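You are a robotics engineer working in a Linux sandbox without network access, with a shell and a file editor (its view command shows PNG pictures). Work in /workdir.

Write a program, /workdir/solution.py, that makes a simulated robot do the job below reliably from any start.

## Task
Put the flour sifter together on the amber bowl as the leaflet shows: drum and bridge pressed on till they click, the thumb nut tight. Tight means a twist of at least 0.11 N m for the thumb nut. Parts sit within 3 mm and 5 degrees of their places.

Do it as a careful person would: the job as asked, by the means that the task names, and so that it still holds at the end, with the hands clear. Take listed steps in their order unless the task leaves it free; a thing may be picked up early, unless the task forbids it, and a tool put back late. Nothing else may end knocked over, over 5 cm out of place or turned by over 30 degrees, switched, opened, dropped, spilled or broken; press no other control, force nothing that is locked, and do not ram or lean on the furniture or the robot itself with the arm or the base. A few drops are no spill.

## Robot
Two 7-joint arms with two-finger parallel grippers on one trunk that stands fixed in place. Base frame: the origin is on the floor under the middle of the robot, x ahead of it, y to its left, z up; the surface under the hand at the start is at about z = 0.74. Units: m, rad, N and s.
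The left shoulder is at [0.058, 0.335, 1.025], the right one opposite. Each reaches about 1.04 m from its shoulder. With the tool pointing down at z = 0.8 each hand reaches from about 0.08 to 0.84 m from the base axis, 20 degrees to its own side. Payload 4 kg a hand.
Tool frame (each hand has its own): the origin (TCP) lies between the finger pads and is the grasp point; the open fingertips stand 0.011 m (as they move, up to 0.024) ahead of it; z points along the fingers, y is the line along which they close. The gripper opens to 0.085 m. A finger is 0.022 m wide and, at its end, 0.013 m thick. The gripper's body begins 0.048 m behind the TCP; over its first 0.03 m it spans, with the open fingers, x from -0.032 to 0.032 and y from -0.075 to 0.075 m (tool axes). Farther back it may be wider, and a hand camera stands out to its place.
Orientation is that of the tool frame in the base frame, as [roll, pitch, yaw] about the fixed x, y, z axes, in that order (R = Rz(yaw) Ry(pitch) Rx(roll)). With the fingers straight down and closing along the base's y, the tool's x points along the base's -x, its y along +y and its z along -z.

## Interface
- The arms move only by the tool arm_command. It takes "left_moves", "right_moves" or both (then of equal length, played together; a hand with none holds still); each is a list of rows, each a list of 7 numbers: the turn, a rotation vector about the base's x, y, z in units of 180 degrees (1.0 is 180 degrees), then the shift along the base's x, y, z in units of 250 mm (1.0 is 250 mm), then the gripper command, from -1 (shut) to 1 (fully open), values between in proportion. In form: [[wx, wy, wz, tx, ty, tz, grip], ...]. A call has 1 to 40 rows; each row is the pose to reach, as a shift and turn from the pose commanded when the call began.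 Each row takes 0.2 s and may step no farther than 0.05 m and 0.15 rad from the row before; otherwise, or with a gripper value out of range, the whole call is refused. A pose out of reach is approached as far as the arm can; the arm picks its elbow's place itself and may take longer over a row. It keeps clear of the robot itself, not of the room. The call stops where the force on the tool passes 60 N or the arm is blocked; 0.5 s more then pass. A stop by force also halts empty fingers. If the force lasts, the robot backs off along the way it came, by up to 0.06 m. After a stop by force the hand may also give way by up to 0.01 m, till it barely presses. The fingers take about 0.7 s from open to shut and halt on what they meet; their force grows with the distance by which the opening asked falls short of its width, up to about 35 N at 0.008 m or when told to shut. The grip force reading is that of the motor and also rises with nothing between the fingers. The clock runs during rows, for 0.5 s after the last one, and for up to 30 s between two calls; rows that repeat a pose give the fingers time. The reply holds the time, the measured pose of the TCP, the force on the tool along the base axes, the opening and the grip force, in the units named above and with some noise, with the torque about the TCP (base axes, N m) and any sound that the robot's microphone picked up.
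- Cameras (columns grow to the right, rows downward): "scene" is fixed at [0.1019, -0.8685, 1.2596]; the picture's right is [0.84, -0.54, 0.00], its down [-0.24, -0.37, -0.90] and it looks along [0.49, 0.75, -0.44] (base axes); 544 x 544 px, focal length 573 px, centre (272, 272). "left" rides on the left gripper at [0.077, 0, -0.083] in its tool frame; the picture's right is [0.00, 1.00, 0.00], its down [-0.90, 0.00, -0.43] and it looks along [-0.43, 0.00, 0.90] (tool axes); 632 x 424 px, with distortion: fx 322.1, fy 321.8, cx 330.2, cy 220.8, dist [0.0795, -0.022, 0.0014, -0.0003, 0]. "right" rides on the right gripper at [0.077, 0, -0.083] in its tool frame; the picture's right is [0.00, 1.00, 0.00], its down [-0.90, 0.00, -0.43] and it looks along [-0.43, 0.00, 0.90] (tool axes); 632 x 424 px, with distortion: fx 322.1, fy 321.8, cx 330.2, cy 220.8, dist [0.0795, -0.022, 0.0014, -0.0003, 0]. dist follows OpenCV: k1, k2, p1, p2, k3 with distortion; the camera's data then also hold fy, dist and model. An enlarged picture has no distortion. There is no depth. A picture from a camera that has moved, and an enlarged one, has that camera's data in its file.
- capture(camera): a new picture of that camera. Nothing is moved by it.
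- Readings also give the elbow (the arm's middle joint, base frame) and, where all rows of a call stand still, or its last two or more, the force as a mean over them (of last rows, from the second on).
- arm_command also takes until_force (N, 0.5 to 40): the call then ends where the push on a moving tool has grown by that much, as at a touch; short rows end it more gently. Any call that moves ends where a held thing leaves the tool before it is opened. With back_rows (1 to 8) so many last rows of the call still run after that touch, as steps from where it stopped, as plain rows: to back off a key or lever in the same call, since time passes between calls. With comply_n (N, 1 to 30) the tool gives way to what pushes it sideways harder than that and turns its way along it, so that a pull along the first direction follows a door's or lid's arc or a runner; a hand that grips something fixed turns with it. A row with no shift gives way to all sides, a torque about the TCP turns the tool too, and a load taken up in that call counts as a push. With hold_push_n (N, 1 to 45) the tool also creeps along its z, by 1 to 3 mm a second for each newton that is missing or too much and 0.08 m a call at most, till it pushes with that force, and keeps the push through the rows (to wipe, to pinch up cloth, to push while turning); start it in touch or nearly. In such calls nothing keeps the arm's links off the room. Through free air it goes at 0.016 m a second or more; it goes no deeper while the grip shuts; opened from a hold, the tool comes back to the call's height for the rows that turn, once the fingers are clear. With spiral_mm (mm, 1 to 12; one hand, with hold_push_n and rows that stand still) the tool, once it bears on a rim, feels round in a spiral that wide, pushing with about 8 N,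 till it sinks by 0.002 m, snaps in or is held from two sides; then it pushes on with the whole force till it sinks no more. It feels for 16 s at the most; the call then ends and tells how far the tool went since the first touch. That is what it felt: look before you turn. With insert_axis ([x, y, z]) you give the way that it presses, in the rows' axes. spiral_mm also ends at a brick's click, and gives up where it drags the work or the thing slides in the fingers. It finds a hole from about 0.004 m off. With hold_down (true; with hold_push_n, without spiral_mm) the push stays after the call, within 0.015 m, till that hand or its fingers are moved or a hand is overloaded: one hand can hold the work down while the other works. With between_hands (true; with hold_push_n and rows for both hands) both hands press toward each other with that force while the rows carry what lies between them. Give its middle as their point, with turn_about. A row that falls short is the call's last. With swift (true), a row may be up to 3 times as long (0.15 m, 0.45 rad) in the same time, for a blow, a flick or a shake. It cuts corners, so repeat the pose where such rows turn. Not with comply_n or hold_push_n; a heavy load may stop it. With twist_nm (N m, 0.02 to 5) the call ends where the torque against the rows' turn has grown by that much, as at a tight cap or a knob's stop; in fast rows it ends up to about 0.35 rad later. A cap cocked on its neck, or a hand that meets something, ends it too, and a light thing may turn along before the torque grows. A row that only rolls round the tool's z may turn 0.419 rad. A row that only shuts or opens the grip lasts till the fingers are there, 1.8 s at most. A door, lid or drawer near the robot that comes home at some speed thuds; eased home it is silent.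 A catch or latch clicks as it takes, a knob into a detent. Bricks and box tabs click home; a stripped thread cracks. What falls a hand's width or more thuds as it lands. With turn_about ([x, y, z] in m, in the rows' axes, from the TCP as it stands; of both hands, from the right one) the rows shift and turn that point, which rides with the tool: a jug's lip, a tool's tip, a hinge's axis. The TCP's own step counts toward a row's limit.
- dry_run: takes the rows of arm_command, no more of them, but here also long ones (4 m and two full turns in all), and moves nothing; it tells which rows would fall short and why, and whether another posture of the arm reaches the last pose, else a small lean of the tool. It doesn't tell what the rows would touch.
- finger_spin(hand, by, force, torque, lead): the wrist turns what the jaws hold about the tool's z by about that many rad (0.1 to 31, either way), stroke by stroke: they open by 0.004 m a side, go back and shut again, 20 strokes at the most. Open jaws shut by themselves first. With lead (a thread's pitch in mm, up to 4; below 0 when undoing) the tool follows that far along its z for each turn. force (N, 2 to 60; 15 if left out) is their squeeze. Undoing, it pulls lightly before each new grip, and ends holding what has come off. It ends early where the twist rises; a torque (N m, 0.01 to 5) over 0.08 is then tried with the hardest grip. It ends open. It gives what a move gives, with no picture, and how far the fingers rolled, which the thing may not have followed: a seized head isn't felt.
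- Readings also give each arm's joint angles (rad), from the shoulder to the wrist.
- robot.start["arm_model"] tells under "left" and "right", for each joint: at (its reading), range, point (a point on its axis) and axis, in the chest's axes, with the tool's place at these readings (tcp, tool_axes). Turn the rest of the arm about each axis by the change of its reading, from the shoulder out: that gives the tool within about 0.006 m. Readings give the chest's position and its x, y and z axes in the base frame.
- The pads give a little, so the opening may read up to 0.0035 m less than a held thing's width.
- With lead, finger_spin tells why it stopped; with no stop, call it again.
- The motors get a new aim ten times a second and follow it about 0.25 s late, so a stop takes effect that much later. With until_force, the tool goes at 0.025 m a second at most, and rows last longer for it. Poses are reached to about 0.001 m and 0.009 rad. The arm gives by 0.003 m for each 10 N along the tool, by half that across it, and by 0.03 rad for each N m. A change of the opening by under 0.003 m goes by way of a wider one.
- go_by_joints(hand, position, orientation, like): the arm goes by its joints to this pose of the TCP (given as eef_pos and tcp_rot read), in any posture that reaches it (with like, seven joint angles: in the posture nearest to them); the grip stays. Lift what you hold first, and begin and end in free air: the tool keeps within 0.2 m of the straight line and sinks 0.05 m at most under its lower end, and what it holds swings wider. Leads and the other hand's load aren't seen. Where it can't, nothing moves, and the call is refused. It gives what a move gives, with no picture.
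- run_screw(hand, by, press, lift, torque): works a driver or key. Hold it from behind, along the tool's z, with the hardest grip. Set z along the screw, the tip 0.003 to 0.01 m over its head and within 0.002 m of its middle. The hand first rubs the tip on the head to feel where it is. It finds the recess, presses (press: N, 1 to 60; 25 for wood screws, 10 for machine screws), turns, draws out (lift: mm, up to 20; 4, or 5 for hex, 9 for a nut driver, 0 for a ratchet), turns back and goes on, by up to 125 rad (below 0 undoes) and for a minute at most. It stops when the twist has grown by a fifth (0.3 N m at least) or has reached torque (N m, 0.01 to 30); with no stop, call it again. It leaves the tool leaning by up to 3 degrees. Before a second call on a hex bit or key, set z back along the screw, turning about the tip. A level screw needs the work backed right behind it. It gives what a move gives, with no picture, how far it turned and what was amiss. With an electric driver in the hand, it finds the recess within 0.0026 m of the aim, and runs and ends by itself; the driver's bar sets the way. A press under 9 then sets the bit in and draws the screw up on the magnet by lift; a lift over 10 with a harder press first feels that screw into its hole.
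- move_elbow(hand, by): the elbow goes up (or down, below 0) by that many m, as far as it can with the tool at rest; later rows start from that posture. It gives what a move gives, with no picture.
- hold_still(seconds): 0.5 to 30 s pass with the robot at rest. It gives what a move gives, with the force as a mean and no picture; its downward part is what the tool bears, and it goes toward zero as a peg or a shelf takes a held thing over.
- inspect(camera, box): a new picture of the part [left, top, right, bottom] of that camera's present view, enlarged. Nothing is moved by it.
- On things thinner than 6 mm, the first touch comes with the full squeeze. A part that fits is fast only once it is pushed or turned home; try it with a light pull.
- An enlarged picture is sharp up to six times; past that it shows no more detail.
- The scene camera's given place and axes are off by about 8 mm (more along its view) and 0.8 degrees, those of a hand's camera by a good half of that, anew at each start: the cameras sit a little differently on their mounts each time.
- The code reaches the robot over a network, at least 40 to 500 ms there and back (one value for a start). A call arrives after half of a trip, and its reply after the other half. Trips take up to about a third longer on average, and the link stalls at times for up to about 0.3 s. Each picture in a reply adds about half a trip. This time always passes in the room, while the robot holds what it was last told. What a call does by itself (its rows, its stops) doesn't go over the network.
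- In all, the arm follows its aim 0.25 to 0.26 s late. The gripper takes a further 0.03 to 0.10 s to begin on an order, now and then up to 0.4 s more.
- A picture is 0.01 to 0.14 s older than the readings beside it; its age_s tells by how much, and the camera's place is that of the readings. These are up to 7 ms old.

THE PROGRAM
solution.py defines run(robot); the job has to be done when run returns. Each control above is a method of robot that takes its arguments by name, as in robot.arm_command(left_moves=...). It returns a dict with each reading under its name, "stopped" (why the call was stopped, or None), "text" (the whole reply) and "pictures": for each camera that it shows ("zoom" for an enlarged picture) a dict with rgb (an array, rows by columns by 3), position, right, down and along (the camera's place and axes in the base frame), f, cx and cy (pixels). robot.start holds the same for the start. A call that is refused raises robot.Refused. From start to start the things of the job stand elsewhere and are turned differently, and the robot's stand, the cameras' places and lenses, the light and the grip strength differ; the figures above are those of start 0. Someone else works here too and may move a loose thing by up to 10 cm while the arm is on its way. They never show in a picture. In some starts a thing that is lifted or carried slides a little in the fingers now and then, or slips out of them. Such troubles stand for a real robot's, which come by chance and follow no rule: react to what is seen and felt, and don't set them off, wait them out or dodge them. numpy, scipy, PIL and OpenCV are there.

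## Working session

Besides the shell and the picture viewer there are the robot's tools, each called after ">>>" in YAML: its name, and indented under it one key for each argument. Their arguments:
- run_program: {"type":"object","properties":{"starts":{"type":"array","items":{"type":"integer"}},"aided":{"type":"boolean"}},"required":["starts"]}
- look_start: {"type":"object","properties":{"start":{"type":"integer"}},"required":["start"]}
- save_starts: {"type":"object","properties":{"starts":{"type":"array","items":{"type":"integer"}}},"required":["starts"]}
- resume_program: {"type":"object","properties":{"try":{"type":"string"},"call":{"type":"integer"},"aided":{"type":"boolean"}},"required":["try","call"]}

Start 0 reads:
time_s: 0.0
left_eef_pos: [0.4947, 0.225, 1.0347]
left_tcp_rot: [3.141, 0.0, 3.142]
left_ft_force: [0.9, -0.8, 0.3]
left_torque: [-0.02, 0.02, -0.03]
left_gripper_width: 0.0854
left_grip_force: 0.0
left_joint angles: [-0.457, 0.623, -1.227, 1.447, 0.585, 1.477, 2.381]
left_elbow: [0.2722, 0.4454, 1.3705]
right_eef_pos: [0.4914, -0.232, 1.0179]
right_tcp_rot: [3.142, 0.002, 3.142]
right_ft_force: [-0.8, 0.4, 0.0]
right_torque: [0.01, 0.02, -0.01]
right_gripper_width: 0.0855
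right_grip_force: 0.1
right_joint angles: [-0.428, 0.548, -1.059, 1.504, 0.482, 1.37, 2.478]
right_elbow: [0.252, -0.4261, 1.3883]
chest position: [-0.0, -0.0001, 1.0249]
chest axes: [[1.0, 0.0, 0.0], [0.0, 1.0, 0.0], [0.0, 0.0, 1.0]]
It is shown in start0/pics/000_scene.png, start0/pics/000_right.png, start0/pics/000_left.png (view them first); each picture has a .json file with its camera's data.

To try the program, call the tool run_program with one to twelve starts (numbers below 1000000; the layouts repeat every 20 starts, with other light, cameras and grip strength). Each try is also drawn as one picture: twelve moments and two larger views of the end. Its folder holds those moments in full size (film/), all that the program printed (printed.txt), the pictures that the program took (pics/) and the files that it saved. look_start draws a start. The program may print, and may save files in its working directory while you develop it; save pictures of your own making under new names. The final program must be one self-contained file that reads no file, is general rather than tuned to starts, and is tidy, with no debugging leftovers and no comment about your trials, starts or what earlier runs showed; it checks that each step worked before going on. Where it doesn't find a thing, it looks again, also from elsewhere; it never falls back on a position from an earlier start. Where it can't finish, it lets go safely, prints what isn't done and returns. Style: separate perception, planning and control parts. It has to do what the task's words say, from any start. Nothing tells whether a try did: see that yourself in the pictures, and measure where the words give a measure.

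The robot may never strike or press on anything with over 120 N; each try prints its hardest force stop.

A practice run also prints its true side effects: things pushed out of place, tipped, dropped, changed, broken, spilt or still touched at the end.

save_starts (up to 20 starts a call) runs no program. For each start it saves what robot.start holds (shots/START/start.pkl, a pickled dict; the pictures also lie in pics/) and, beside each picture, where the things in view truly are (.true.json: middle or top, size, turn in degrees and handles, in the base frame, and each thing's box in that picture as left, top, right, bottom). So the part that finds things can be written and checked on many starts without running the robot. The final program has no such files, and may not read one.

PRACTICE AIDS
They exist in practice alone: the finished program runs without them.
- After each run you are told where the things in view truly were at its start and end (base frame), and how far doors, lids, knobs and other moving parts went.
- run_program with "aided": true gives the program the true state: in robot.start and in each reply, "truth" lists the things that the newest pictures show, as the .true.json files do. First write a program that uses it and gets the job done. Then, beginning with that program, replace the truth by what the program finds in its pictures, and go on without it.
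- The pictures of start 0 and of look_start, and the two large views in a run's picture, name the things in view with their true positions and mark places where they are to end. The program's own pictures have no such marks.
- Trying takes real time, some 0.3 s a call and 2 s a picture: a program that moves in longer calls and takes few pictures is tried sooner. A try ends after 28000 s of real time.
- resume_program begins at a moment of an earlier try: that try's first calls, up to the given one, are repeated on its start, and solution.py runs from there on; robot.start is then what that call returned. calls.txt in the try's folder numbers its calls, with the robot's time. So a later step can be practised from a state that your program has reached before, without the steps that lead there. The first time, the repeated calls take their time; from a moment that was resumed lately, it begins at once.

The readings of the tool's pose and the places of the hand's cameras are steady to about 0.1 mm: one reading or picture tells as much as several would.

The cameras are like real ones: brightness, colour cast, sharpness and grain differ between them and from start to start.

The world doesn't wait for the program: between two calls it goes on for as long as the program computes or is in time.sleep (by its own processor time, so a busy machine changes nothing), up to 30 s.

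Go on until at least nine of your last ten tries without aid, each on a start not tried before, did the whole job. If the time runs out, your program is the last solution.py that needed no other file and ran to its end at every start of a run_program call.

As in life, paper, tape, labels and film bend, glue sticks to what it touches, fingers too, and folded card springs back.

```bash
cd /workdir; ls -laR . | head -50; for f in start0/pics/*.json; do echo $f; cat $f; echo; done; python3 -V; nproc; free -g
```

```text
.:
total 16
drwxr-xr-x  4 agent agent 4096 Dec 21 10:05 .
drwxr-xr-x 22 root  root  4096 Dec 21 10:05 ..
drwxr-xr-x  2 agent agent 4096 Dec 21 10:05 pics
drwxr-xr-x  3 agent agent 4096 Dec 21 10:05 start0

./pics:
total 8
drwxr-xr-x 2 agent agent 4096 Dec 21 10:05 .
drwxr-xr-x 4 agent agent 4096 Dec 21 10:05 ..

./start0:
total 12
drwxr-xr-x 3 agent agent 4096 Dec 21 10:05 .
drwxr-xr-x 4 agent agent 4096 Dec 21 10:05 ..
drwxr-xr-x 2 agent agent 4096 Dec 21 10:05 pics

./start0/pics:
total 1080
drwxr-xr-x 2 agent agent   4096 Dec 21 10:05 .
drwxr-xr-x 3 agent agent   4096 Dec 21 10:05 ..
-rw-r--r-- 1 agent agent    274 Jan  1  1970 000_left.json
-rw-r--r-- 1 agent agent 323488 Jan  1  1970 000_left.png
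-rw-r--r-- 1 agent agent    276 Jan  1  1970 000_right.json
-rw-r--r-- 1 agent agent 320870 Jan  1  1970 000_right.png
-rw-r--r-- 1 agent agent    199 Jan  1  1970 000_scene.json
-rw-r--r-- 1 agent agent 434379 Jan  1  1970 000_scene.png
start0/pics/000_left.json
{"position": [0.4176, 0.2253, 1.1176], "right": [0.0013, 1.0, -0.002], "down": [0.9024, -0.0003, 0.4308], "along": [0.4308, -0.0024, -0.9024], "f": 322.1, "cx": 330.2, "cy": 220.8, "fy": 321.8, "dist": [0.0795, -0.022, 0.0014, -0.0003, 0], "model": "radial", "age_s": 0.018}
start0/pics/000_right.json
{"position": [0.4141, -0.2317, 1.1012], "right": [0.0022, 1.0, -0.0018], "down": [0.9021, -0.0012, 0.4315], "along": [0.4315, -0.0025, -0.9021], "f": 322.1, "cx": 330.2, "cy": 220.8, "fy": 321.8, "dist": [0.0795, -0.022, 0.0014, -0.0003, 0], "model": "radial", "age_s": 0.027}
start0/pics/000_scene.json
{"position": [0.1019, -0.8685, 1.2596], "right": [0.8392, -0.5439, 0.0], "down": [-0.2392, -0.3691, -0.8981], "along": [0.4885, 0.7537, -0.4398], "f": 573.0, "cx": 272.0, "cy": 272.0, "age_s": 0.072}
Python 3.13.15
2
               total        used        free      shared  buff/cache   available
Mem:               3           0           3           0           0           3
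Swap:              0           0           0
```

View /workdir/start0/pics/000_scene.png

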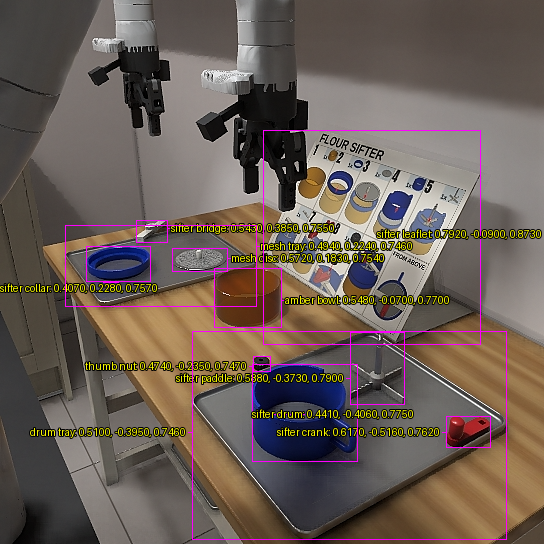

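View /workdir/start0/pics/000_right.png

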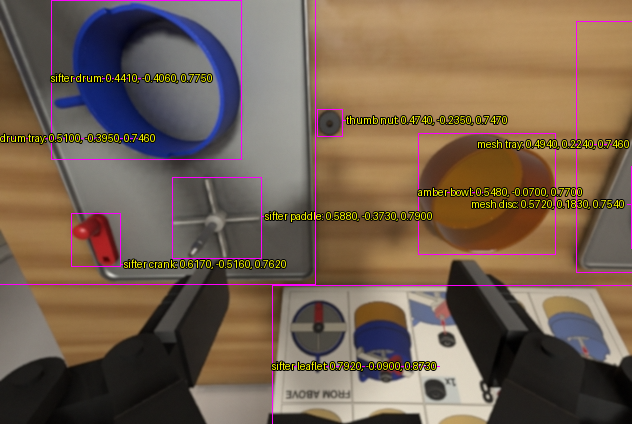

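View /workdir/start0/pics/000_left.png

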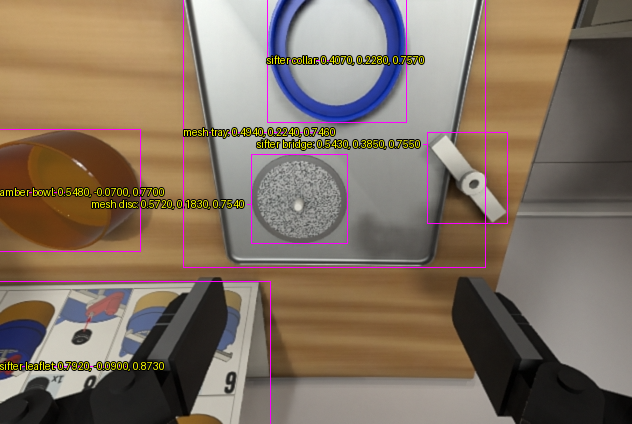

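>>> save_starts:
  starts: [0,1,2,3,4,5,6,7,8,9,10,11,12,13,14,15,16,17,18,19]

```text
shots/0: start.pkl, pics/000_scene.true.json, pics/000_right.true.json, pics/000_left.true.json
shots/1: start.pkl, pics/000_scene.true.json, pics/000_right.true.json, pics/000_left.true.json
shots/2: start.pkl, pics/000_scene.true.json, pics/000_right.true.json, pics/000_left.true.json
shots/3: start.pkl, pics/000_scene.true.json, pics/000_right.true.json, pics/000_left.true.json
shots/4: start.pkl, pics/000_scene.true.json, pics/000_right.true.json, pics/000_left.true.json
shots/5: start.pkl, pics/000_scene.true.json, pics/000_right.true.json, pics/000_left.true.json
shots/6: start.pkl, pics/000_scene.true.json, pics/000_right.true.json, pics/000_left.true.json
shots/7: start.pkl, pics/000_scene.true.json, pics/000_right.true.json, pics/000_left.true.json
shots/8: start.pkl, pics/000_scene.true.json, pics/000_right.true.json, pics/000_left.true.json
shots/9: start.pkl, pics/000_scene.true.json, pics/000_right.true.json, pics/000_left.true.json
shots/10: start.pkl, pics/000_scene.true.json, pics/000_right.true.json, pics/000_left.true.json
shots/11: start.pkl, pics/000_scene.true.json, pics/000_right.true.json, pics/000_left.true.json
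shots/12: start.pkl, pics/000_scene.true.json, pics/000_right.true.json, pics/000_left.true.json
shots/13: start.pkl, pics/000_scene.true.json, pics/000_right.true.json, pics/000_left.true.json
shots/14: start.pkl, pics/000_scene.true.json, pics/000_right.true.json, pics/000_left.true.json
shots/15: start.pkl, pics/000_scene.true.json, pics/000_right.true.json, pics/000_left.true.json
shots/16: start.pkl, pics/000_scene.true.json, pics/000_right.true.json, pics/000_left.true.json
shots/17: start.pkl, pics/000_scene.true.json, pics/000_right.true.json, pics/000_left.true.json
shots/18: start.pkl, pics/000_scene.true.json, pics/000_right.true.json, pics/000_left.true.json
shots/19: start.pkl, pics/000_scene.true.json, pics/000_right.true.json, pics/000_left.true.json
```

```bash
cd /workdir; cat > solution.py <<'EOF'
import numpy as np, pickle
from PIL import Image
def run(robot):
    print([m for m in dir(robot) if not m.startswith('_')])
    s = robot.start
    for k,v in s.items():
        if k!='pictures': print(k, v)
    for i,box in enumerate([[260,125,485,350],[290,130,390,230],[370,150,470,250],[260,200,360,300],[330,230,430,330]]):
        r = robot.inspect(camera='scene', box=box)
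        print(r['text'])
        print({k:(v if k!='rgb' else v.shape) for k,v in r['pictures']['zoom'].items()})
EOF
```

```text
(no output)
```

>>> run_program:
  starts: [0]
  aided: true

```text
start 0: the program ran to its end; ended at 1 s after 5 calls; force stops 0; side effects: none; picture: runs/002_start0/film.png
truly, at the start (base frame, m): amber bowl middle [0.548, -0.07, 0.77], turned -65.0 degrees; sifter collar middle [0.407, 0.228, 0.757], turned -95.0 degrees; mesh disc middle [0.572, 0.183, 0.754], turned -91.0 degrees; sifter paddle middle [0.588, -0.373, 0.79], turned 3.0 degrees; sifter crank middle [0.617, -0.516, 0.762], turned 178.0 degrees; sifter drum middle [0.441, -0.406, 0.775], turned -170.0 degrees; sifter bridge middle [0.543, 0.385, 0.755], turned 43.0 degrees; thumb nut middle [0.474, -0.235, 0.747], turned 153.0 degrees; mesh tray middle [0.494, 0.224, 0.746], turned -91.0 degrees; drum tray middle [0.51, -0.395, 0.746], turned -90.0 degrees; sifter leaflet middle [0.792, -0.09, 0.873], turned -90.0 degrees
truly, at the end (base frame, m): amber bowl middle [0.548, -0.07, 0.77], turned -65.0 degrees; sifter collar middle [0.407, 0.228, 0.757], turned -95.0 degrees; mesh disc middle [0.572, 0.183, 0.754], turned -91.0 degrees; sifter paddle middle [0.588, -0.373, 0.79], turned 3.0 degrees; sifter crank middle [0.617, -0.516, 0.762], turned 178.0 degrees; sifter drum middle [0.441, -0.406, 0.775], turned -170.0 degrees; sifter bridge middle [0.543, 0.385, 0.755], turned 43.0 degrees; thumb nut middle [0.474, -0.235, 0.747], turned 153.0 degrees; mesh tray middle [0.494, 0.224, 0.746], turned -91.0 degrees; drum tray middle [0.51, -0.395, 0.746], turned -90.0 degrees; sifter leaflet middle [0.792, -0.09, 0.873], turned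 -90.0 degrees
e, False, False, False, False, False, False], 'tcp': [0.4948, 0.225, 0.0098], 'tool_axes': [[-1.0, -0.0004, -0.0006], [-0.0004, 1.0, -0.0001], [0.0006, -0.0001, -1.0]]}, 'right': {'at': [-0.42813, 0.54838, -1.05872, 1.5036, 0.48258, 1.37078, 2.47784], 'range': [[-3.05433, 3.05433], [-2.19911, 2.19911], [-3.05433, 3.05433], [0.03491, 2.53073], [-3.05433, 3.05433], [-2.04204, 2.04204], [-3.05433, 3.05433]], 'point': [[0.06, -0.33, -0.1284], [0.0578, -0.3349, 0.0], [0.1549, -0.3862, 0.1795], [0.2517, -0.427, 0.3619], [0.4097, -0.2964, 0.3236], [0.4914, -0.2323, 0.3027], [0.4915, -0.2321, 0.1353]], 'axis': [[0.0, 0.0, 1.0], [0.4152, 0.9097, 0.0], [-0.4743, 0.2165, -0.8533], [-0.4733, 0.7546, 0.4545], [-0.7725, -0.6035, 0.1976], [-0.6157, 0.788, -0.0004], [-0.0011, -0.0004, 1.0]], 'slides': [False, False, False, False, False, False, False], 'tcp': [0.4916, -0.232, -0.0068], 'tool_axes': [[-1.0, 0.0005, -0.0011], [0.0005, 1.0, 0.0004], [0.0011, 0.0004, -1.0]]}}
2.42 times; it has an f, cx and cy of its own
{'position': array([ 0.1019, -0.8685,  1.2596]), 'right': array([ 0.8392, -0.5439,  0.    ]), 'down': array([-0.2392, -0.3691, -0.8981]), 'along': array([ 0.4885,  0.7537, -0.4398]), 'f': 1385.4, 'cx': 29.0, 'cy': 355.4, 'age_s': 0.115, 'rgb': (544, 544, 3)}
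5.44 times; it has an f, cx and cy of its own
{'position': array([ 0.1019, -0.8685,  1.2596]), 'right': array([ 0.8392, -0.5439,  0.    ]), 'down': array([-0.2392, -0.3691, -0.8981]), 'along': array([ 0.4885,  0.7537, -0.4398]), 'f': 3117.1, 'cx': -97.9, 'cy': 772.5, 'age_s': 0.096, 'rgb': (544, 544, 3)}
5.44 times; it has an f, cx and cy of its own
{'position': array([ 0.1019, -0.8685,  1.2596]), 'right': array([ 0.8392, -0.5439,  0.    ]), 'down': array([-0.2392, -0.3691, -0.8981]), 'along': array([ 0.4885,  0.7537, -0.4398]), 'f': 3117.1, 'cx': -533.1, 'cy': 663.7, 'age_s': 0.114, 'rgb': (544, 544, 3)}
5.44 times; it has an f, cx and cy of its own
{'position': array([ 0.1019, -0.8685,  1.2596]), 'right': array([ 0.8392, -0.5439,  0.    ]), 'down': array([-0.2392, -0.3691, -0.8981]), 'along': array([ 0.4885,  0.7537, -0.4398]), 'f': 3117.1, 'cx': 65.3, 'cy': 391.7, 'age_s': 0.064, 'rgb': (544, 544, 3)}
5.44 times; it has an f, cx and cy of its own
{'position': array([ 0.1019, -0.8685,  1.2596]), 'right': array([ 0.8392, -0.5439,  0.    ]), 'down': array([-0.2392, -0.3691, -0.8981]), 'along': array([ 0.4885,  0.7537, -0.4398]), 'f': 3117.1, 'cx': -315.5, 'cy': 228.5, 'age_s': 0.092, 'rgb': (544, 544, 3)}
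```

```bash
cd /workdir; ls -R runs shots/0; cat runs/002_start0/printed.txt | head -c 7000; cat runs/002_start0/calls.txt; cat shots/0/pics/000_scene.true.json
```

```text
runs:
002_start0

runs/002_start0:
calls.txt
film
film.png
pics
printed.txt
solution.py

runs/002_start0/film:
00_0s.png
01_0s.png
02_0s.png
03_0s.png
04_0s.png
05_0s.png
06_1s.png
07_1s.png
08_1s.png
09_1s.png
10_1s.png
11_1s.png

runs/002_start0/pics:
000_left.json
000_left.png
000_right.json
000_right.png
000_scene.json
000_scene.png
001_zoom.json
001_zoom.png
002_zoom.json
002_zoom.png
003_zoom.json
003_zoom.png
004_zoom.json
004_zoom.png
005_zoom.json
005_zoom.png

shots/0:
pics
start.pkl

shots/0/pics:
000_left.json
000_left.png
000_left.true.json
000_right.json
000_right.png
000_right.true.json
000_scene.json
000_scene.png
000_scene.true.json
['Refused', 'start']
stopped None
text time_s: 0.0
left_eef_pos: [0.4947, 0.225, 1.0347]
left_tcp_rot: [3.141, 0.0, 3.142]
left_ft_force: [0.9, -0.8, 0.3]
left_torque: [-0.02, 0.02, -0.03]
left_gripper_width: 0.0854
left_grip_force: 0.0
left_joint angles: [-0.457, 0.623, -1.227, 1.447, 0.585, 1.477, 2.381]
left_elbow: [0.2722, 0.4454, 1.3705]
right_eef_pos: [0.4914, -0.232, 1.0179]
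right_tcp_rot: [3.142, 0.002, 3.142]
right_ft_force: [-0.8, 0.4, 0.0]
right_torque: [0.01, 0.02, -0.01]
right_gripper_width: 0.0855
right_grip_force: 0.1
right_joint angles: [-0.428, 0.548, -1.059, 1.504, 0.482, 1.37, 2.478]
right_elbow: [0.252, -0.4261, 1.3883]
chest position: [-0.0, -0.0001, 1.0249]
chest axes: [[1.0, 0.0, 0.0], [0.0, 1.0, 0.0], [0.0, 0.0, 1.0]]
time_s 0.0
left_eef_pos [0.4947, 0.225, 1.0347]
left_tcp_rot [3.141, 0.0, 3.142]
left_ft_force [0.9, -0.8, 0.3]
left_torque [-0.02, 0.02, -0.03]
left_gripper_width 0.0854
left_grip_force 0.0
left_joint angles [-0.457, 0.623, -1.227, 1.447, 0.585, 1.477, 2.381]
left_elbow [0.2722, 0.4454, 1.3705]
right_eef_pos [0.4914, -0.232, 1.0179]
right_tcp_rot [3.142, 0.002, 3.142]
right_ft_force [-0.8, 0.4, 0.0]
right_torque [0.01, 0.02, -0.01]
right_gripper_width 0.0855
right_grip_force 0.1
right_joint angles [-0.428, 0.548, -1.059, 1.504, 0.482, 1.37, 2.478]
right_elbow [0.252, -0.4261, 1.3883]
chest position [-0.0, -0.0001, 1.0249]
chest axes [[1.0, 0.0, 0.0], [0.0, 1.0, 0.0], [0.0, 0.0, 1.0]]
truth [{'name': 'amber bowl', 'centre': [0.548, -0.07, 0.77], 'size': [0.12, 0.12, 0.06], 'yaw': -65.0, 'tilt': 0, 'foot_top_z': [0.74, 0.8]}, {'name': 'sifter collar', 'centre': [0.407, 0.228, 0.757], 'size': [0.129, 0.129, 0.027], 'yaw': -95.0, 'tilt': 0, 'foot_top_z': [0.744, 0.771]}, {'name': 'mesh disc', 'centre': [0.572, 0.183, 0.754], 'size': [0.12, 0.12, 0.021], 'yaw': -91.0, 'tilt': 0, 'foot_top_z': [0.744, 0.765]}, {'name': 'sifter paddle', 'centre': [0.588, -0.373, 0.79], 'size': [0.104, 0.104, 0.091], 'yaw': 3.0, 'tilt': 0, 'foot_top_z': [0.744, 0.835]}, {'name': 'sifter crank', 'centre': [0.617, -0.516, 0.762], 'size': [0.069, 0.02, 0.037], 'yaw': 178.0, 'tilt': 0, 'foot_top_z': [0.744, 0.781]}, {'name': 'sifter drum',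 'centre': [0.441, -0.406, 0.775], 'size': [0.12, 0.158, 0.062], 'yaw': -170.0, 'tilt': 0, 'foot_top_z': [0.744, 0.806]}, {'name': 'sifter bridge', 'centre': [0.543, 0.385, 0.755], 'size': [0.132, 0.028, 0.022], 'yaw': 43.0, 'tilt': 5, 'foot_top_z': [0.74, 0.771]}, {'name': 'thumb nut', 'centre': [0.474, -0.235, 0.747], 'size': [0.026, 0.026, 0.014], 'yaw': 153.0, 'tilt': 0, 'foot_top_z': [0.74, 0.754]}, {'name': 'mesh tray', 'centre': [0.494, 0.224, 0.746], 'size': [0.28, 0.34, 0.012], 'yaw': -91.0, 'tilt': 0, 'foot_top_z': [0.74, 0.752]}, {'name': 'drum tray', 'centre': [0.51, -0.395, 0.746], 'size': [0.28, 0.34, 0.012], 'yaw': -90.0, 'tilt': 0, 'foot_top_z': [0.74, 0.752]}, {'name': 'sifter leaflet', 'centre': [0.792, -0.09, 0.873], 'size': [0.42, 0.193, 0.265], 'yaw': -90.0, 'tilt': 0, 'foot_top_z': [0.74, 1.005]}]
arm_model {'left': {'at': [-0.45815, 0.62256, -1.22749, 1.44618, 0.58451, 1.47637, 2.38115], 'range': [[-3.05433, 3.05433], [-2.19911, 2.19911], [-3.05433, 3.05433], [0.03491, 2.53073], [-3.05433, 3.05433], [-2.04204, 2.04204], [-3.05433, 3.05433]], 'point': [[0.06, 0.33, -0.1284], [0.0576, 0.3348, 0.0], [0.1648, 0.3948, 0.1709], [0.2715, 0.445, 0.3453], [0.4184, 0.2979, 0.3292], [0.4948, 0.2252, 0.3193], [0.4947, 0.225, 0.1518]], 'axis': [[0.0, 0.0, -1.0], [-0.4423, 0.8969, 0.0], [0.523, 0.2579, 0.8123], [0.5371, 0.6403, -0.5491], [0.7216, -0.6859, -0.0939], [0.689, 0.7248, 0.0003], [0.0006, -0.0001, -1.0]], 'slides': [False, False, False, False, False, False, False], 'tcp': [0.4948, 0.225, 0.0098], 'tool_axes': [[-1.0, -0.0004, -0.0006], [-0.0004, 1.0, -0.0001], [0.0006, -0.0001, -1.0]]}, 'right': {'at': [-0.42813, 0.54838, -1.05872, 1.5036, 0.48258, 1.37078, 2.47784], 'range': [[-3.05433, 3.05433], [-2.19911, 2.19911], [-3.05433, 3.05433], [0.03491, 2.53073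], [-3.05433, 3.05433], [-2.04204, 2.04204], [-3.05433, 3.05433]], 'point': [[0.06, -0.33, -0.1284], [0.0578, -0.3349, 0.0], [0.1549, -0.3862, 0.1795], [0.2517, -0.427, 0.3619], [0.4097, -0.2964, 0.3236], [0.4914, -0.2323, 0.3027], [0.4915, -0.2321, 0.1353]], 'axis': [[0.0, 0.0, 1.0], [0.4152, 0.9097, 0.0], [-0.4743, 0.2165, -0.8533], [-0.4733, 0.7546, 0.4545], [-0.7725, -0.6035, 0.1976], [-0.6157, 0.788, -0.0004], [-0.0011, -0.0004, 1.0]], 'slides': [False, False, False, False, False, False, False], 'tcp': [0.4916, -0.232, -0.0068], 'tool_axes': [[-1.0, 0.0005, -0.0011], [0.0005, 1.0, 0.0004], [0.0011, 0.0004, -1.0]]}}
2.42 times; it has an f, cx and cy of its own
{'position': array([ 0.1019, -0.8685,  1.2596]), 'right': array([ 0.8392, -0.5439,  0.    ]), 'down': array([-0.2392, -0.3691, -0.8981]), 'along': array([ 0.4885,  0.7537, -0.4398]), 'f': 1385.4, 'cx': 29.0, 'cy': 355.4, 'age_s': 0.115, 'rgb': (544, 544, 3)}
5.44 times; it has an f, cx and cy of its own
{'position': array([ 0.1019, -0.8685,  1.2596]), 'right': array([ 0.8392, -0.5439,  0.    ]), 'down': array([-0.2392, -0.3691, -0.8981]), 'along': array([ 0.4885,  0.7537, -0.4398]), 'f': 3117.1, 'cx': -97.9, 'cy': 772.5, 'age_s': 0.096, 'rgb': (544, 544, 3)}
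5.44 times; it has an f, cx and cy of its own
{'position': array([ 0.1019, -0.8685,  1.2596]), 'right': array([ 0.8392, -0.5439,  0.    ]), 'down': array([-0.2392, -0.3691, -0.8981]), 'along': array([ 0.4885,  0.7537, -0.4398]), 'f': 3117.1, 'cx': -533.1, 'cy': 663.7, 'age_s': 0.114, 'rgb': (544, 544, 3)}
5.44 times; it has an f, cx and cy of its own
{'position': array([ 0.1019, -0.8685,  1.2596]), 'right': array([ 0.8392, -0.5439,  0.    ]), 'down': array([-0.2392, -0.3691, -0.8981]), 'along': array([ 0.4885,  0.7537, -0.4398]), 'f': 3117.1, 'cx': 65.3, 'cy': 391.7, 'age_s': 0.064, 'rgb': (544, 544, 3)}
5.44 times; it has an f, cx and cy of its own
{'position': array([ 0.1019, -0.8685,  1.2596]), 'right': array([ 0.8392, -0.5439,  0.    ]), 'down': array([-0.2392, -0.3691, -0.8981]), 'along': array([ 0.4885,  0.7537, -0.4398]), 'f': 3117.1, 'cx': -315.5, 'cy': 228.5, 'age_s': 0.092, 'rgb': (544, 544, 3)}
1 0.1 s inspect
2 0.3 s inspect
3 0.4 s inspect
4 0.6 s inspect
5 0.8 s inspect
{"time_s": 0.0, "things": [{"name": "amber bowl", "centre": [0.548, -0.07, 0.77], "size": [0.12, 0.12, 0.06], "yaw": -65.0, "tilt": 0, "foot_top_z": [0.74, 0.8], "box": [214, 268, 281, 327]}, {"name": "sifter collar", "centre": [0.407, 0.228, 0.757], "size": [0.129, 0.129, 0.027], "yaw": -95.0, "tilt": 0, "foot_top_z": [0.744, 0.771], "box": [86, 246, 150, 281]}, {"name": "mesh disc", "centre": [0.572, 0.183, 0.754], "size": [0.12, 0.12, 0.021], "yaw": -91.0, "tilt": 0, "foot_top_z": [0.744, 0.765], "box": [172, 248, 227, 271]}, {"name": "sifter paddle", "centre": [0.588, -0.373, 0.79], "size": [0.104, 0.104, 0.091], "yaw": 3.0, "tilt": 0, "foot_top_z": [0.744, 0.835], "box": [350, 332, 404, 404]}, {"name": "sifter crank", "centre": [0.617, -0.516, 0.762], "size": [0.069, 0.02, 0.037], "yaw":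 178.0, "tilt": 0, "foot_top_z": [0.744, 0.781], "box": [446, 416, 490, 447]}, {"name": "sifter drum", "centre": [0.441, -0.406, 0.775], "size": [0.12, 0.158, 0.062], "yaw": -170.0, "tilt": 0, "foot_top_z": [0.744, 0.806], "box": [252, 364, 357, 461]}, {"name": "sifter bridge", "centre": [0.543, 0.385, 0.755], "size": [0.132, 0.028, 0.022], "yaw": 43.0, "tilt": 5, "foot_top_z": [0.74, 0.771], "box": [136, 220, 167, 242]}, {"name": "thumb nut", "centre": [0.474, -0.235, 0.747], "size": [0.026, 0.026, 0.014], "yaw": 153.0, "tilt": 0, "foot_top_z": [0.74, 0.754], "box": [253, 356, 270, 371]}, {"name": "mesh tray", "centre": [0.494, 0.224, 0.746], "size": [0.28, 0.34, 0.012], "yaw": -91.0, "tilt": 0, "foot_top_z": [0.74, 0.752], "box": [65, 225, 256, 306]}, {"name": "drum tray", "centre": [0.51, -0.395, 0.746], "size": [0.28, 0.34, 0.012], "yaw": -90.0, "tilt": 0, "foot_top_z": [0.74, 0.752], "box": [192, 331, 506, 539]}, {"name": "sifter leaflet", "centre": [0.792, -0.09, 0.873], "size": [0.42, 0.193, 0.265], "yaw": -90.0, "tilt": 0, "foot_top_z": [0.74, 1.005], "box": [263, 130, 480, 344]}]}
```

View /workdir/runs/002_start0/pics/001_zoom.png

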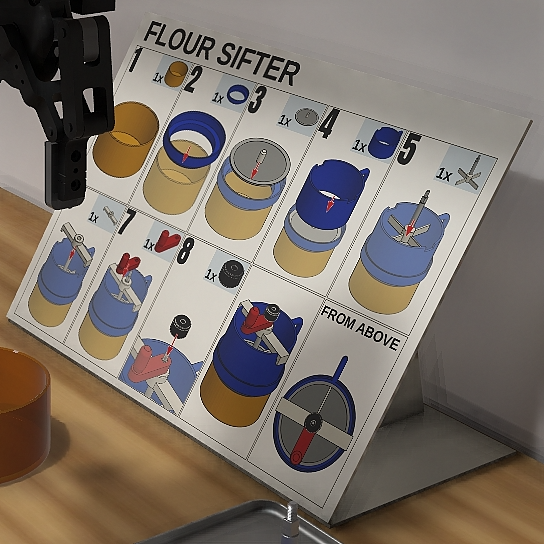

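View /workdir/runs/002_start0/film.png

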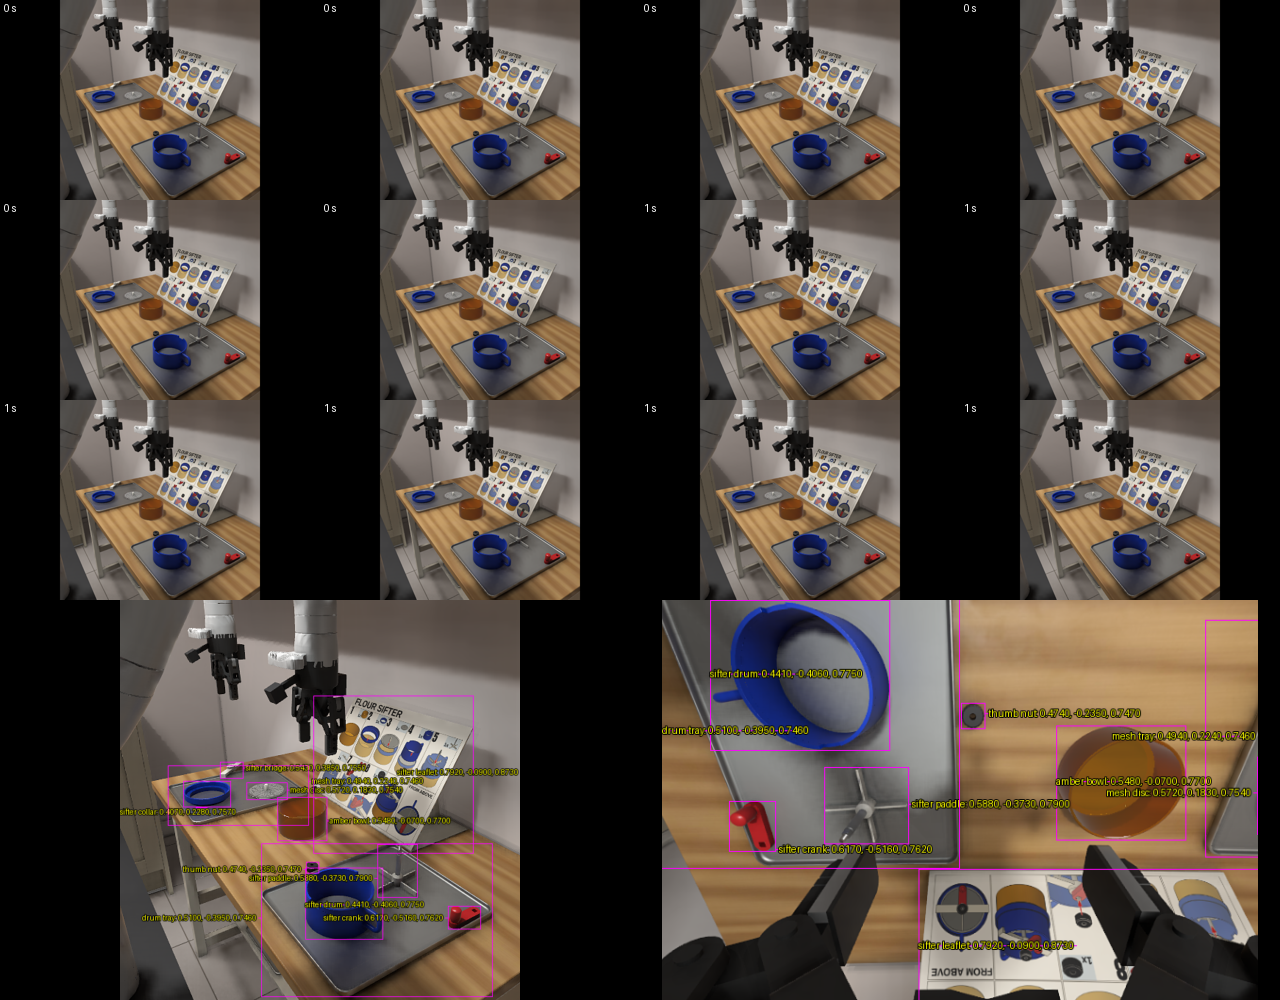

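```bash
cd /workdir; cat > /tmp/m.py <<'EOF'
from PIL import Image
W=Image.new('RGB',(5*400,4*400))
for i in range(20):
    W.paste(Image.open(f'shots/{i}/pics/000_scene.png').resize((400,400)),((i%5)*400,(i//5)*400))
W.save('pics/all_scene.png')
import pickle
for i in range(20):
    s=pickle.load(open(f'shots/{i}/start.pkl','rb'))
    import json
    t=json.load(open(f'shots/{i}/pics/000_scene.true.json'))['things']
    print(i, s['left_eef_pos'], s['right_eef_pos'], s['chest position'], s['pictures']['scene']['position'])
    print('   ', '; '.join(f"{x['name'].replace('sifter ','')} {x['centre'][0]:.3f},{x['centre'][1]:.3f},{x['foot_top_z'][0]:.3f} y{x['yaw']:.0f} t{x['tilt']}" for x in t))
EOF
python3 /tmp/m.py
```

```text
0 [0.4947, 0.225, 1.0347] [0.4914, -0.232, 1.0179] [-0.0, -0.0001, 1.0249] [ 0.1019 -0.8685  1.2596]
    amber bowl 0.548,-0.070,0.740 y-65 t0; collar 0.407,0.228,0.744 y-95 t0; mesh disc 0.572,0.183,0.744 y-91 t0; paddle 0.588,-0.373,0.744 y3 t0; crank 0.617,-0.516,0.744 y178 t0; drum 0.441,-0.406,0.744 y-170 t0; bridge 0.543,0.385,0.740 y43 t5; thumb nut 0.474,-0.235,0.740 y153 t0; mesh tray 0.494,0.224,0.740 y-91 t0; drum tray 0.510,-0.395,0.740 y-90 t0; leaflet 0.792,-0.090,0.740 y-90 t0
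1 [0.4334, 0.3284, 1.0744] [0.3734, -0.0446, 1.0431] [-0.0, 0.0002, 1.0245] [ 0.0364 -0.8532  1.104 ]
    amber bowl 0.511,0.041,0.740 y173 t0; collar 0.355,0.295,0.744 y-179 t0; mesh disc 0.540,0.247,0.744 y30 t0; paddle 0.545,-0.245,0.744 y-45 t0; crank 0.352,-0.079,0.740 y-21 t0; drum 0.382,-0.269,0.744 y-180 t0; bridge 0.575,0.373,0.744 y-178 t1; thumb nut 0.449,-0.400,0.744 y-89 t0; mesh tray 0.460,0.315,0.740 y-90 t0; drum tray 0.460,-0.295,0.740 y-90 t0; leaflet 0.742,0.010,0.740 y-90 t0
2 [0.5023, 0.2072, 0.9957] [0.513, -0.1792, 1.0065] [0.0001, -0.0, 1.0245] [-0.0768 -1.212   1.3984]
    amber bowl 0.429,-0.078,0.740 y112 t0; collar 0.376,0.181,0.744 y-89 t0; mesh disc 0.540,0.200,0.744 y17 t0; paddle 0.527,-0.312,0.744 y57 t0; crank 0.400,-0.345,0.744 y140 t0; drum 0.337,-0.459,0.744 y87 t0; bridge 0.536,0.306,0.744 y-176 t0; thumb nut 0.602,-0.507,0.744 y-96 t0; mesh tray 0.454,0.222,0.740 y-89 t0; leaflet 0.747,-0.040,0.740 y-89 t0; drum tray 0.460,-0.395,0.740 y-90 t0
3 [0.5169, 0.167, 1.007] [0.4228, -0.181, 1.0952] [-0.0001, 0.0001, 1.0247] [ 0.0072 -1.2121  1.2008]
    amber bowl 0.611,-0.110,0.740 y34 t0; collar 0.472,0.174,0.744 y-90 t0; mesh disc 0.619,0.207,0.744 y-176 t0; paddle 0.628,-0.392,0.744 y-173 t0; crank 0.628,-0.477,0.744 y3 t0; drum 0.417,-0.340,0.744 y76 t0; bridge 0.474,0.320,0.744 y44 t1; thumb nut 0.453,-0.485,0.744 y59 t0; mesh tray 0.549,0.215,0.740 y-90 t0; drum tray 0.544,-0.400,0.740 y-87 t0
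4 [0.4723, 0.2687, 1.0771] [0.5284, -0.1267, 0.9929] [0.0001, 0.0001, 1.0249] [ 0.2548 -0.9181  1.2395]
    amber bowl 0.410,0.038,0.740 y-141 t0; collar 0.394,0.273,0.744 y9 t0; mesh disc 0.572,0.243,0.744 y104 t0; paddle 0.572,-0.231,0.744 y-26 t0; crank 0.601,-0.452,0.740 y149 t0; drum 0.415,-0.194,0.744 y-180 t0; bridge 0.437,0.447,0.740 y143 t7; thumb nut 0.419,-0.302,0.744 y17 t0; drum tray 0.493,-0.219,0.740 y-90 t0; mesh tray 0.494,0.302,0.740 y-91 t0; leaflet 0.794,0.009,0.740 y-90 t0
5 [0.5027, 0.2062, 0.9952] [0.4485, -0.1005, 1.0737] [-0.0001, -0.0, 1.0249] [-0.0868  1.1799  1.2372]
    amber bowl 0.467,-0.011,0.740 y177 t0; collar 0.346,0.218,0.744 y-141 t0; mesh disc 0.531,0.228,0.744 y-87 t0; paddle 0.523,-0.302,0.744 y22 t0; crank 0.339,-0.415,0.744 y12 t0; drum 0.375,-0.306,0.744 y179 t0; bridge 0.436,0.406,0.739 y-22 t9; thumb nut 0.298,-0.140,0.740 y-141 t0; mesh tray 0.451,0.264,0.740 y-87 t0; leaflet 0.744,-0.034,0.740 y-89 t0; drum tray 0.452,-0.333,0.740 y-91 t0
6 [0.4605, 0.2881, 1.072] [0.5176, -0.1665, 1.0302] [-0.0, -0.0001, 1.0248] [ 0.1571 -0.9139  1.106 ]
    amber bowl 0.643,0.015,0.740 y-55 t0; collar 0.469,0.223,0.744 y-91 t0; mesh disc 0.648,0.245,0.744 y76 t0; paddle 0.657,-0.284,0.744 y102 t0; crank 0.665,-0.461,0.744 y145 t0; drum 0.462,-0.301,0.744 y-47 t0; bridge 0.612,0.383,0.744 y143 t2; thumb nut 0.638,-0.521,0.740 y-15 t0; mesh tray 0.547,0.262,0.740 y-91 t0; drum tray 0.549,-0.362,0.740 y-92 t0; leaflet 0.849,-0.030,0.740 y-90 t0
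7 [0.5252, 0.5385, 1.0129] [0.3753, -0.0219, 1.0479] [-0.0001, -0.0002, 1.0249] [ 0.0679 -0.7153  1.1799]
    amber bowl 0.512,0.109,0.740 y-27 t0; collar 0.425,0.422,0.744 y-9 t0; mesh disc 0.573,0.368,0.744 y-92 t0; paddle 0.600,-0.172,0.744 y-67 t0; crank 0.531,-0.334,0.744 y162 t0; drum 0.420,-0.191,0.744 y176 t0; bridge 0.446,0.553,0.745 y-31 t1; thumb nut 0.456,-0.026,0.740 y94 t0; mesh tray 0.496,0.411,0.740 y-92 t0; drum tray 0.496,-0.223,0.740 y-94 t0
8 [0.4612, 0.4489, 1.045] [0.3743, 0.0369, 1.0998] [-0.0002, 0.0001, 1.0248] [0.113  1.0396 1.137 ]
    amber bowl 0.388,0.148,0.740 y76 t0; collar 0.380,0.377,0.744 y-89 t0; mesh disc 0.547,0.405,0.744 y6 t0; paddle 0.565,0.029,0.740 y-172 t0; crank 0.526,-0.298,0.744 y161 t0; drum 0.319,-0.193,0.744 y82 t0; bridge 0.367,0.537,0.744 y86 t1; thumb nut 0.386,-0.297,0.744 y-31 t0; mesh tray 0.457,0.418,0.740 y-89 t0; drum tray 0.442,-0.201,0.740 y-90 t0
9 [0.5321, 0.5186, 1.007] [0.375, -0.0301, 1.0134] [-0.0001, 0.0001, 1.0247] [ 0.1074 -0.756   1.1929]
    amber bowl 0.454,0.103,0.740 y140 t0; collar 0.296,0.351,0.744 y45 t0; mesh disc 0.479,0.450,0.744 y11 t0; paddle 0.464,-0.180,0.744 y89 t0; crank 0.483,-0.280,0.744 y3 t0; drum 0.301,-0.242,0.744 y17 t0; bridge 0.327,0.508,0.744 y11 t0; thumb nut 0.307,0.053,0.740 y57 t0; mesh tray 0.408,0.433,0.740 y-90 t0; drum tray 0.399,-0.204,0.740 y-87 t0; leaflet 0.693,0.134,0.740 y-89 t0
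10 [0.4666, 0.2789, 1.0411] [0.3729, -0.0501, 1.0774] [0.0001, 0.0001, 1.0247] [ 0.0869 -0.7772  1.3155]
    amber bowl 0.360,0.087,0.740 y59 t0; collar 0.280,0.438,0.744 y-88 t0; mesh disc 0.479,0.422,0.744 y134 t0; paddle 0.457,-0.184,0.744 y87 t0; crank 0.346,-0.367,0.740 y167 t0; drum 0.330,-0.159,0.744 y179 t0; bridge 0.483,0.214,0.740 y176 t0; thumb nut 0.501,-0.377,0.740 y-18 t0; mesh tray 0.389,0.419,0.740 y-91 t0; leaflet 0.695,0.092,0.740 y-91 t0; drum tray 0.407,-0.187,0.740 y-91 t0
11 [0.4191, 0.1895, 1.0865] [0.4716, -0.2704, 1.0495] [0.0001, -0.0, 1.0248] [ 0.1054 -0.8371  1.2779]
    amber bowl 0.577,-0.086,0.740 y143 t0; collar 0.439,0.273,0.744 y74 t0; mesh disc 0.636,0.182,0.744 y95 t0; paddle 0.643,-0.337,0.744 y-89 t0; crank 0.621,-0.524,0.744 y178 t0; drum 0.480,-0.415,0.744 y8 t0; bridge 0.627,0.344,0.744 y-17 t0; thumb nut 0.625,-0.439,0.744 y-86 t0; drum tray 0.542,-0.395,0.740 y-92 t0; mesh tray 0.544,0.240,0.740 y-91 t0
12 [0.4815, 0.252, 1.0317] [0.4547, -0.0702, 1.0415] [0.0001, -0.0, 1.0249] [ 0.1198 -1.0213  1.1646]
    amber bowl 0.365,-0.001,0.740 y96 t0; collar 0.560,0.028,0.740 y-91 t0; mesh disc 0.399,0.192,0.744 y57 t0; paddle 0.350,-0.142,0.740 y-99 t0; crank 0.522,-0.105,0.740 y104 t0; drum 0.347,-0.319,0.744 y104 t0; bridge 0.600,0.242,0.744 y-175 t1; thumb nut 0.602,-0.552,0.740 y180 t0; mesh tray 0.460,0.265,0.740 y-90 t0; leaflet 0.742,-0.040,0.740 y-90 t0; drum tray 0.460,-0.345,0.740 y-90 t0
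13 [0.48, 0.4337, 1.0409] [0.4553, -0.0629, 1.0005] [-0.0, 0.0001, 1.0247] [ 0.19   -0.9345  1.3081]
    amber bowl 0.589,0.014,0.740 y98 t0; collar 0.413,0.244,0.744 y-89 t0; mesh disc 0.585,0.228,0.744 y-15 t0; paddle 0.590,-0.365,0.744 y29 t0; crank 0.400,-0.103,0.740 y-139 t0; drum 0.433,-0.242,0.744 y174 t0; bridge 0.519,0.494,0.740 y-13 t0; thumb nut 0.632,-0.501,0.740 y158 t0; mesh tray 0.491,0.285,0.740 y-89 t0; drum tray 0.510,-0.295,0.740 y-90 t0; leaflet 0.792,0.010,0.740 y-90 t0
14 [0.4823, 0.2506, 1.0489] [0.4491, -0.0981, 1.0537] [-0.0001, 0.0, 1.0247] [0.3358 0.8741 1.216 ]
    amber bowl 0.454,0.078,0.740 y-15 t0; collar 0.409,0.368,0.744 y-6 t0; mesh disc 0.598,0.353,0.744 y-173 t0; paddle 0.579,-0.101,0.744 y19 t0; crank 0.539,-0.274,0.744 y-25 t0; drum 0.418,-0.151,0.744 y179 t0; bridge 0.525,0.232,0.740 y8 t0; thumb nut 0.548,-0.369,0.740 y-151 t0; drum tray 0.496,-0.179,0.740 y-91 t0; mesh tray 0.497,0.416,0.740 y-91 t0; leaflet 0.794,0.117,0.740 y-91 t0
15 [0.4615, 0.4245, 1.0511] [0.4516, -0.087, 1.0723] [-0.0, -0.0, 1.0248] [-0.0848  0.8273  1.2525]
    amber bowl 0.515,0.142,0.740 y62 t0; collar 0.331,0.347,0.744 y122 t0; mesh disc 0.532,0.314,0.744 y84 t0; paddle 0.551,-0.254,0.744 y-163 t0; crank 0.436,-0.409,0.740 y5 t0; drum 0.373,-0.197,0.744 y-179 t0; bridge 0.485,0.512,0.744 y-27 t2; thumb nut 0.533,0.023,0.740 y19 t0; mesh tray 0.442,0.390,0.740 y-90 t0; drum tray 0.451,-0.221,0.740 y-89 t0; leaflet 0.742,0.060,0.740 y-90 t0
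16 [0.5478, 0.4082, 1.02] [0.443, -0.123, 1.0793] [0.0002, -0.0001, 1.0248] [0.0523 0.7804 1.3154]
    amber bowl 0.637,0.034,0.740 y37 t0; collar 0.505,0.290,0.744 y-59 t0; mesh disc 0.697,0.335,0.744 y-179 t0; paddle 0.723,-0.283,0.744 y-73 t0; crank 0.652,-0.386,0.744 y-23 t0; drum 0.529,-0.252,0.744 y-89 t0; bridge 0.585,0.487,0.740 y-131 t4; thumb nut 0.690,-0.175,0.744 y-110 t0; mesh tray 0.610,0.315,0.740 y-90 t0; drum tray 0.607,-0.296,0.740 y-90 t0
17 [0.4341, 0.1515, 1.0479] [0.4919, -0.2311, 1.0313] [0.0, 0.0001, 1.0249] [-0.0521 -0.8344  1.1238]
    amber bowl 0.369,-0.079,0.740 y120 t0; collar 0.369,0.138,0.744 y-10 t0; mesh disc 0.536,-0.050,0.740 y79 t0; paddle 0.535,-0.323,0.744 y-42 t0; crank 0.522,-0.443,0.744 y-21 t0; drum 0.358,-0.350,0.744 y78 t0; bridge 0.522,0.350,0.744 y62 t2; thumb nut 0.403,-0.466,0.744 y59 t0; mesh tray 0.456,0.214,0.740 y-88 t0; drum tray 0.453,-0.378,0.740 y-87 t0; leaflet 0.742,-0.090,0.740 y-90 t0
18 [0.444, 0.3132, 1.0663] [0.5268, -0.1328, 1.0238] [-0.0001, 0.0001, 1.0247] [ 0.0965 -0.6998  1.2951]
    amber bowl 0.524,0.038,0.740 y-70 t0; collar 0.417,0.243,0.744 y-89 t0; mesh disc 0.573,0.245,0.744 y-89 t0; paddle 0.616,-0.195,0.744 y89 t0; crank 0.630,-0.341,0.744 y-161 t0; drum 0.425,-0.214,0.744 y180 t0; bridge 0.512,0.401,0.744 y67 t1; thumb nut 0.463,-0.346,0.744 y-154 t0; drum tray 0.503,-0.240,0.740 y-90 t0; mesh tray 0.494,0.284,0.740 y-89 t0; leaflet 0.792,0.064,0.740 y-88 t0
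19 [0.4319, 0.1576, 1.0858] [0.4369, -0.1434, 1.0716] [-0.0002, 0.0001, 1.0246] [-0.0489 -1.7107  1.3321]
    amber bowl 0.455,-0.108,0.740 y89 t0; collar 0.442,0.194,0.744 y30 t0; mesh disc 0.631,0.194,0.744 y-88 t0; paddle 0.631,-0.372,0.744 y-17 t0; crank 0.702,-0.185,0.740 y79 t0; drum 0.467,-0.409,0.744 y-20 t0; bridge 0.620,0.309,0.744 y161 t0; thumb nut 0.548,-0.596,0.740 y30 t0; mesh tray 0.551,0.232,0.740 y-88 t0; drum tray 0.560,-0.395,0.740 y-90 t0
```

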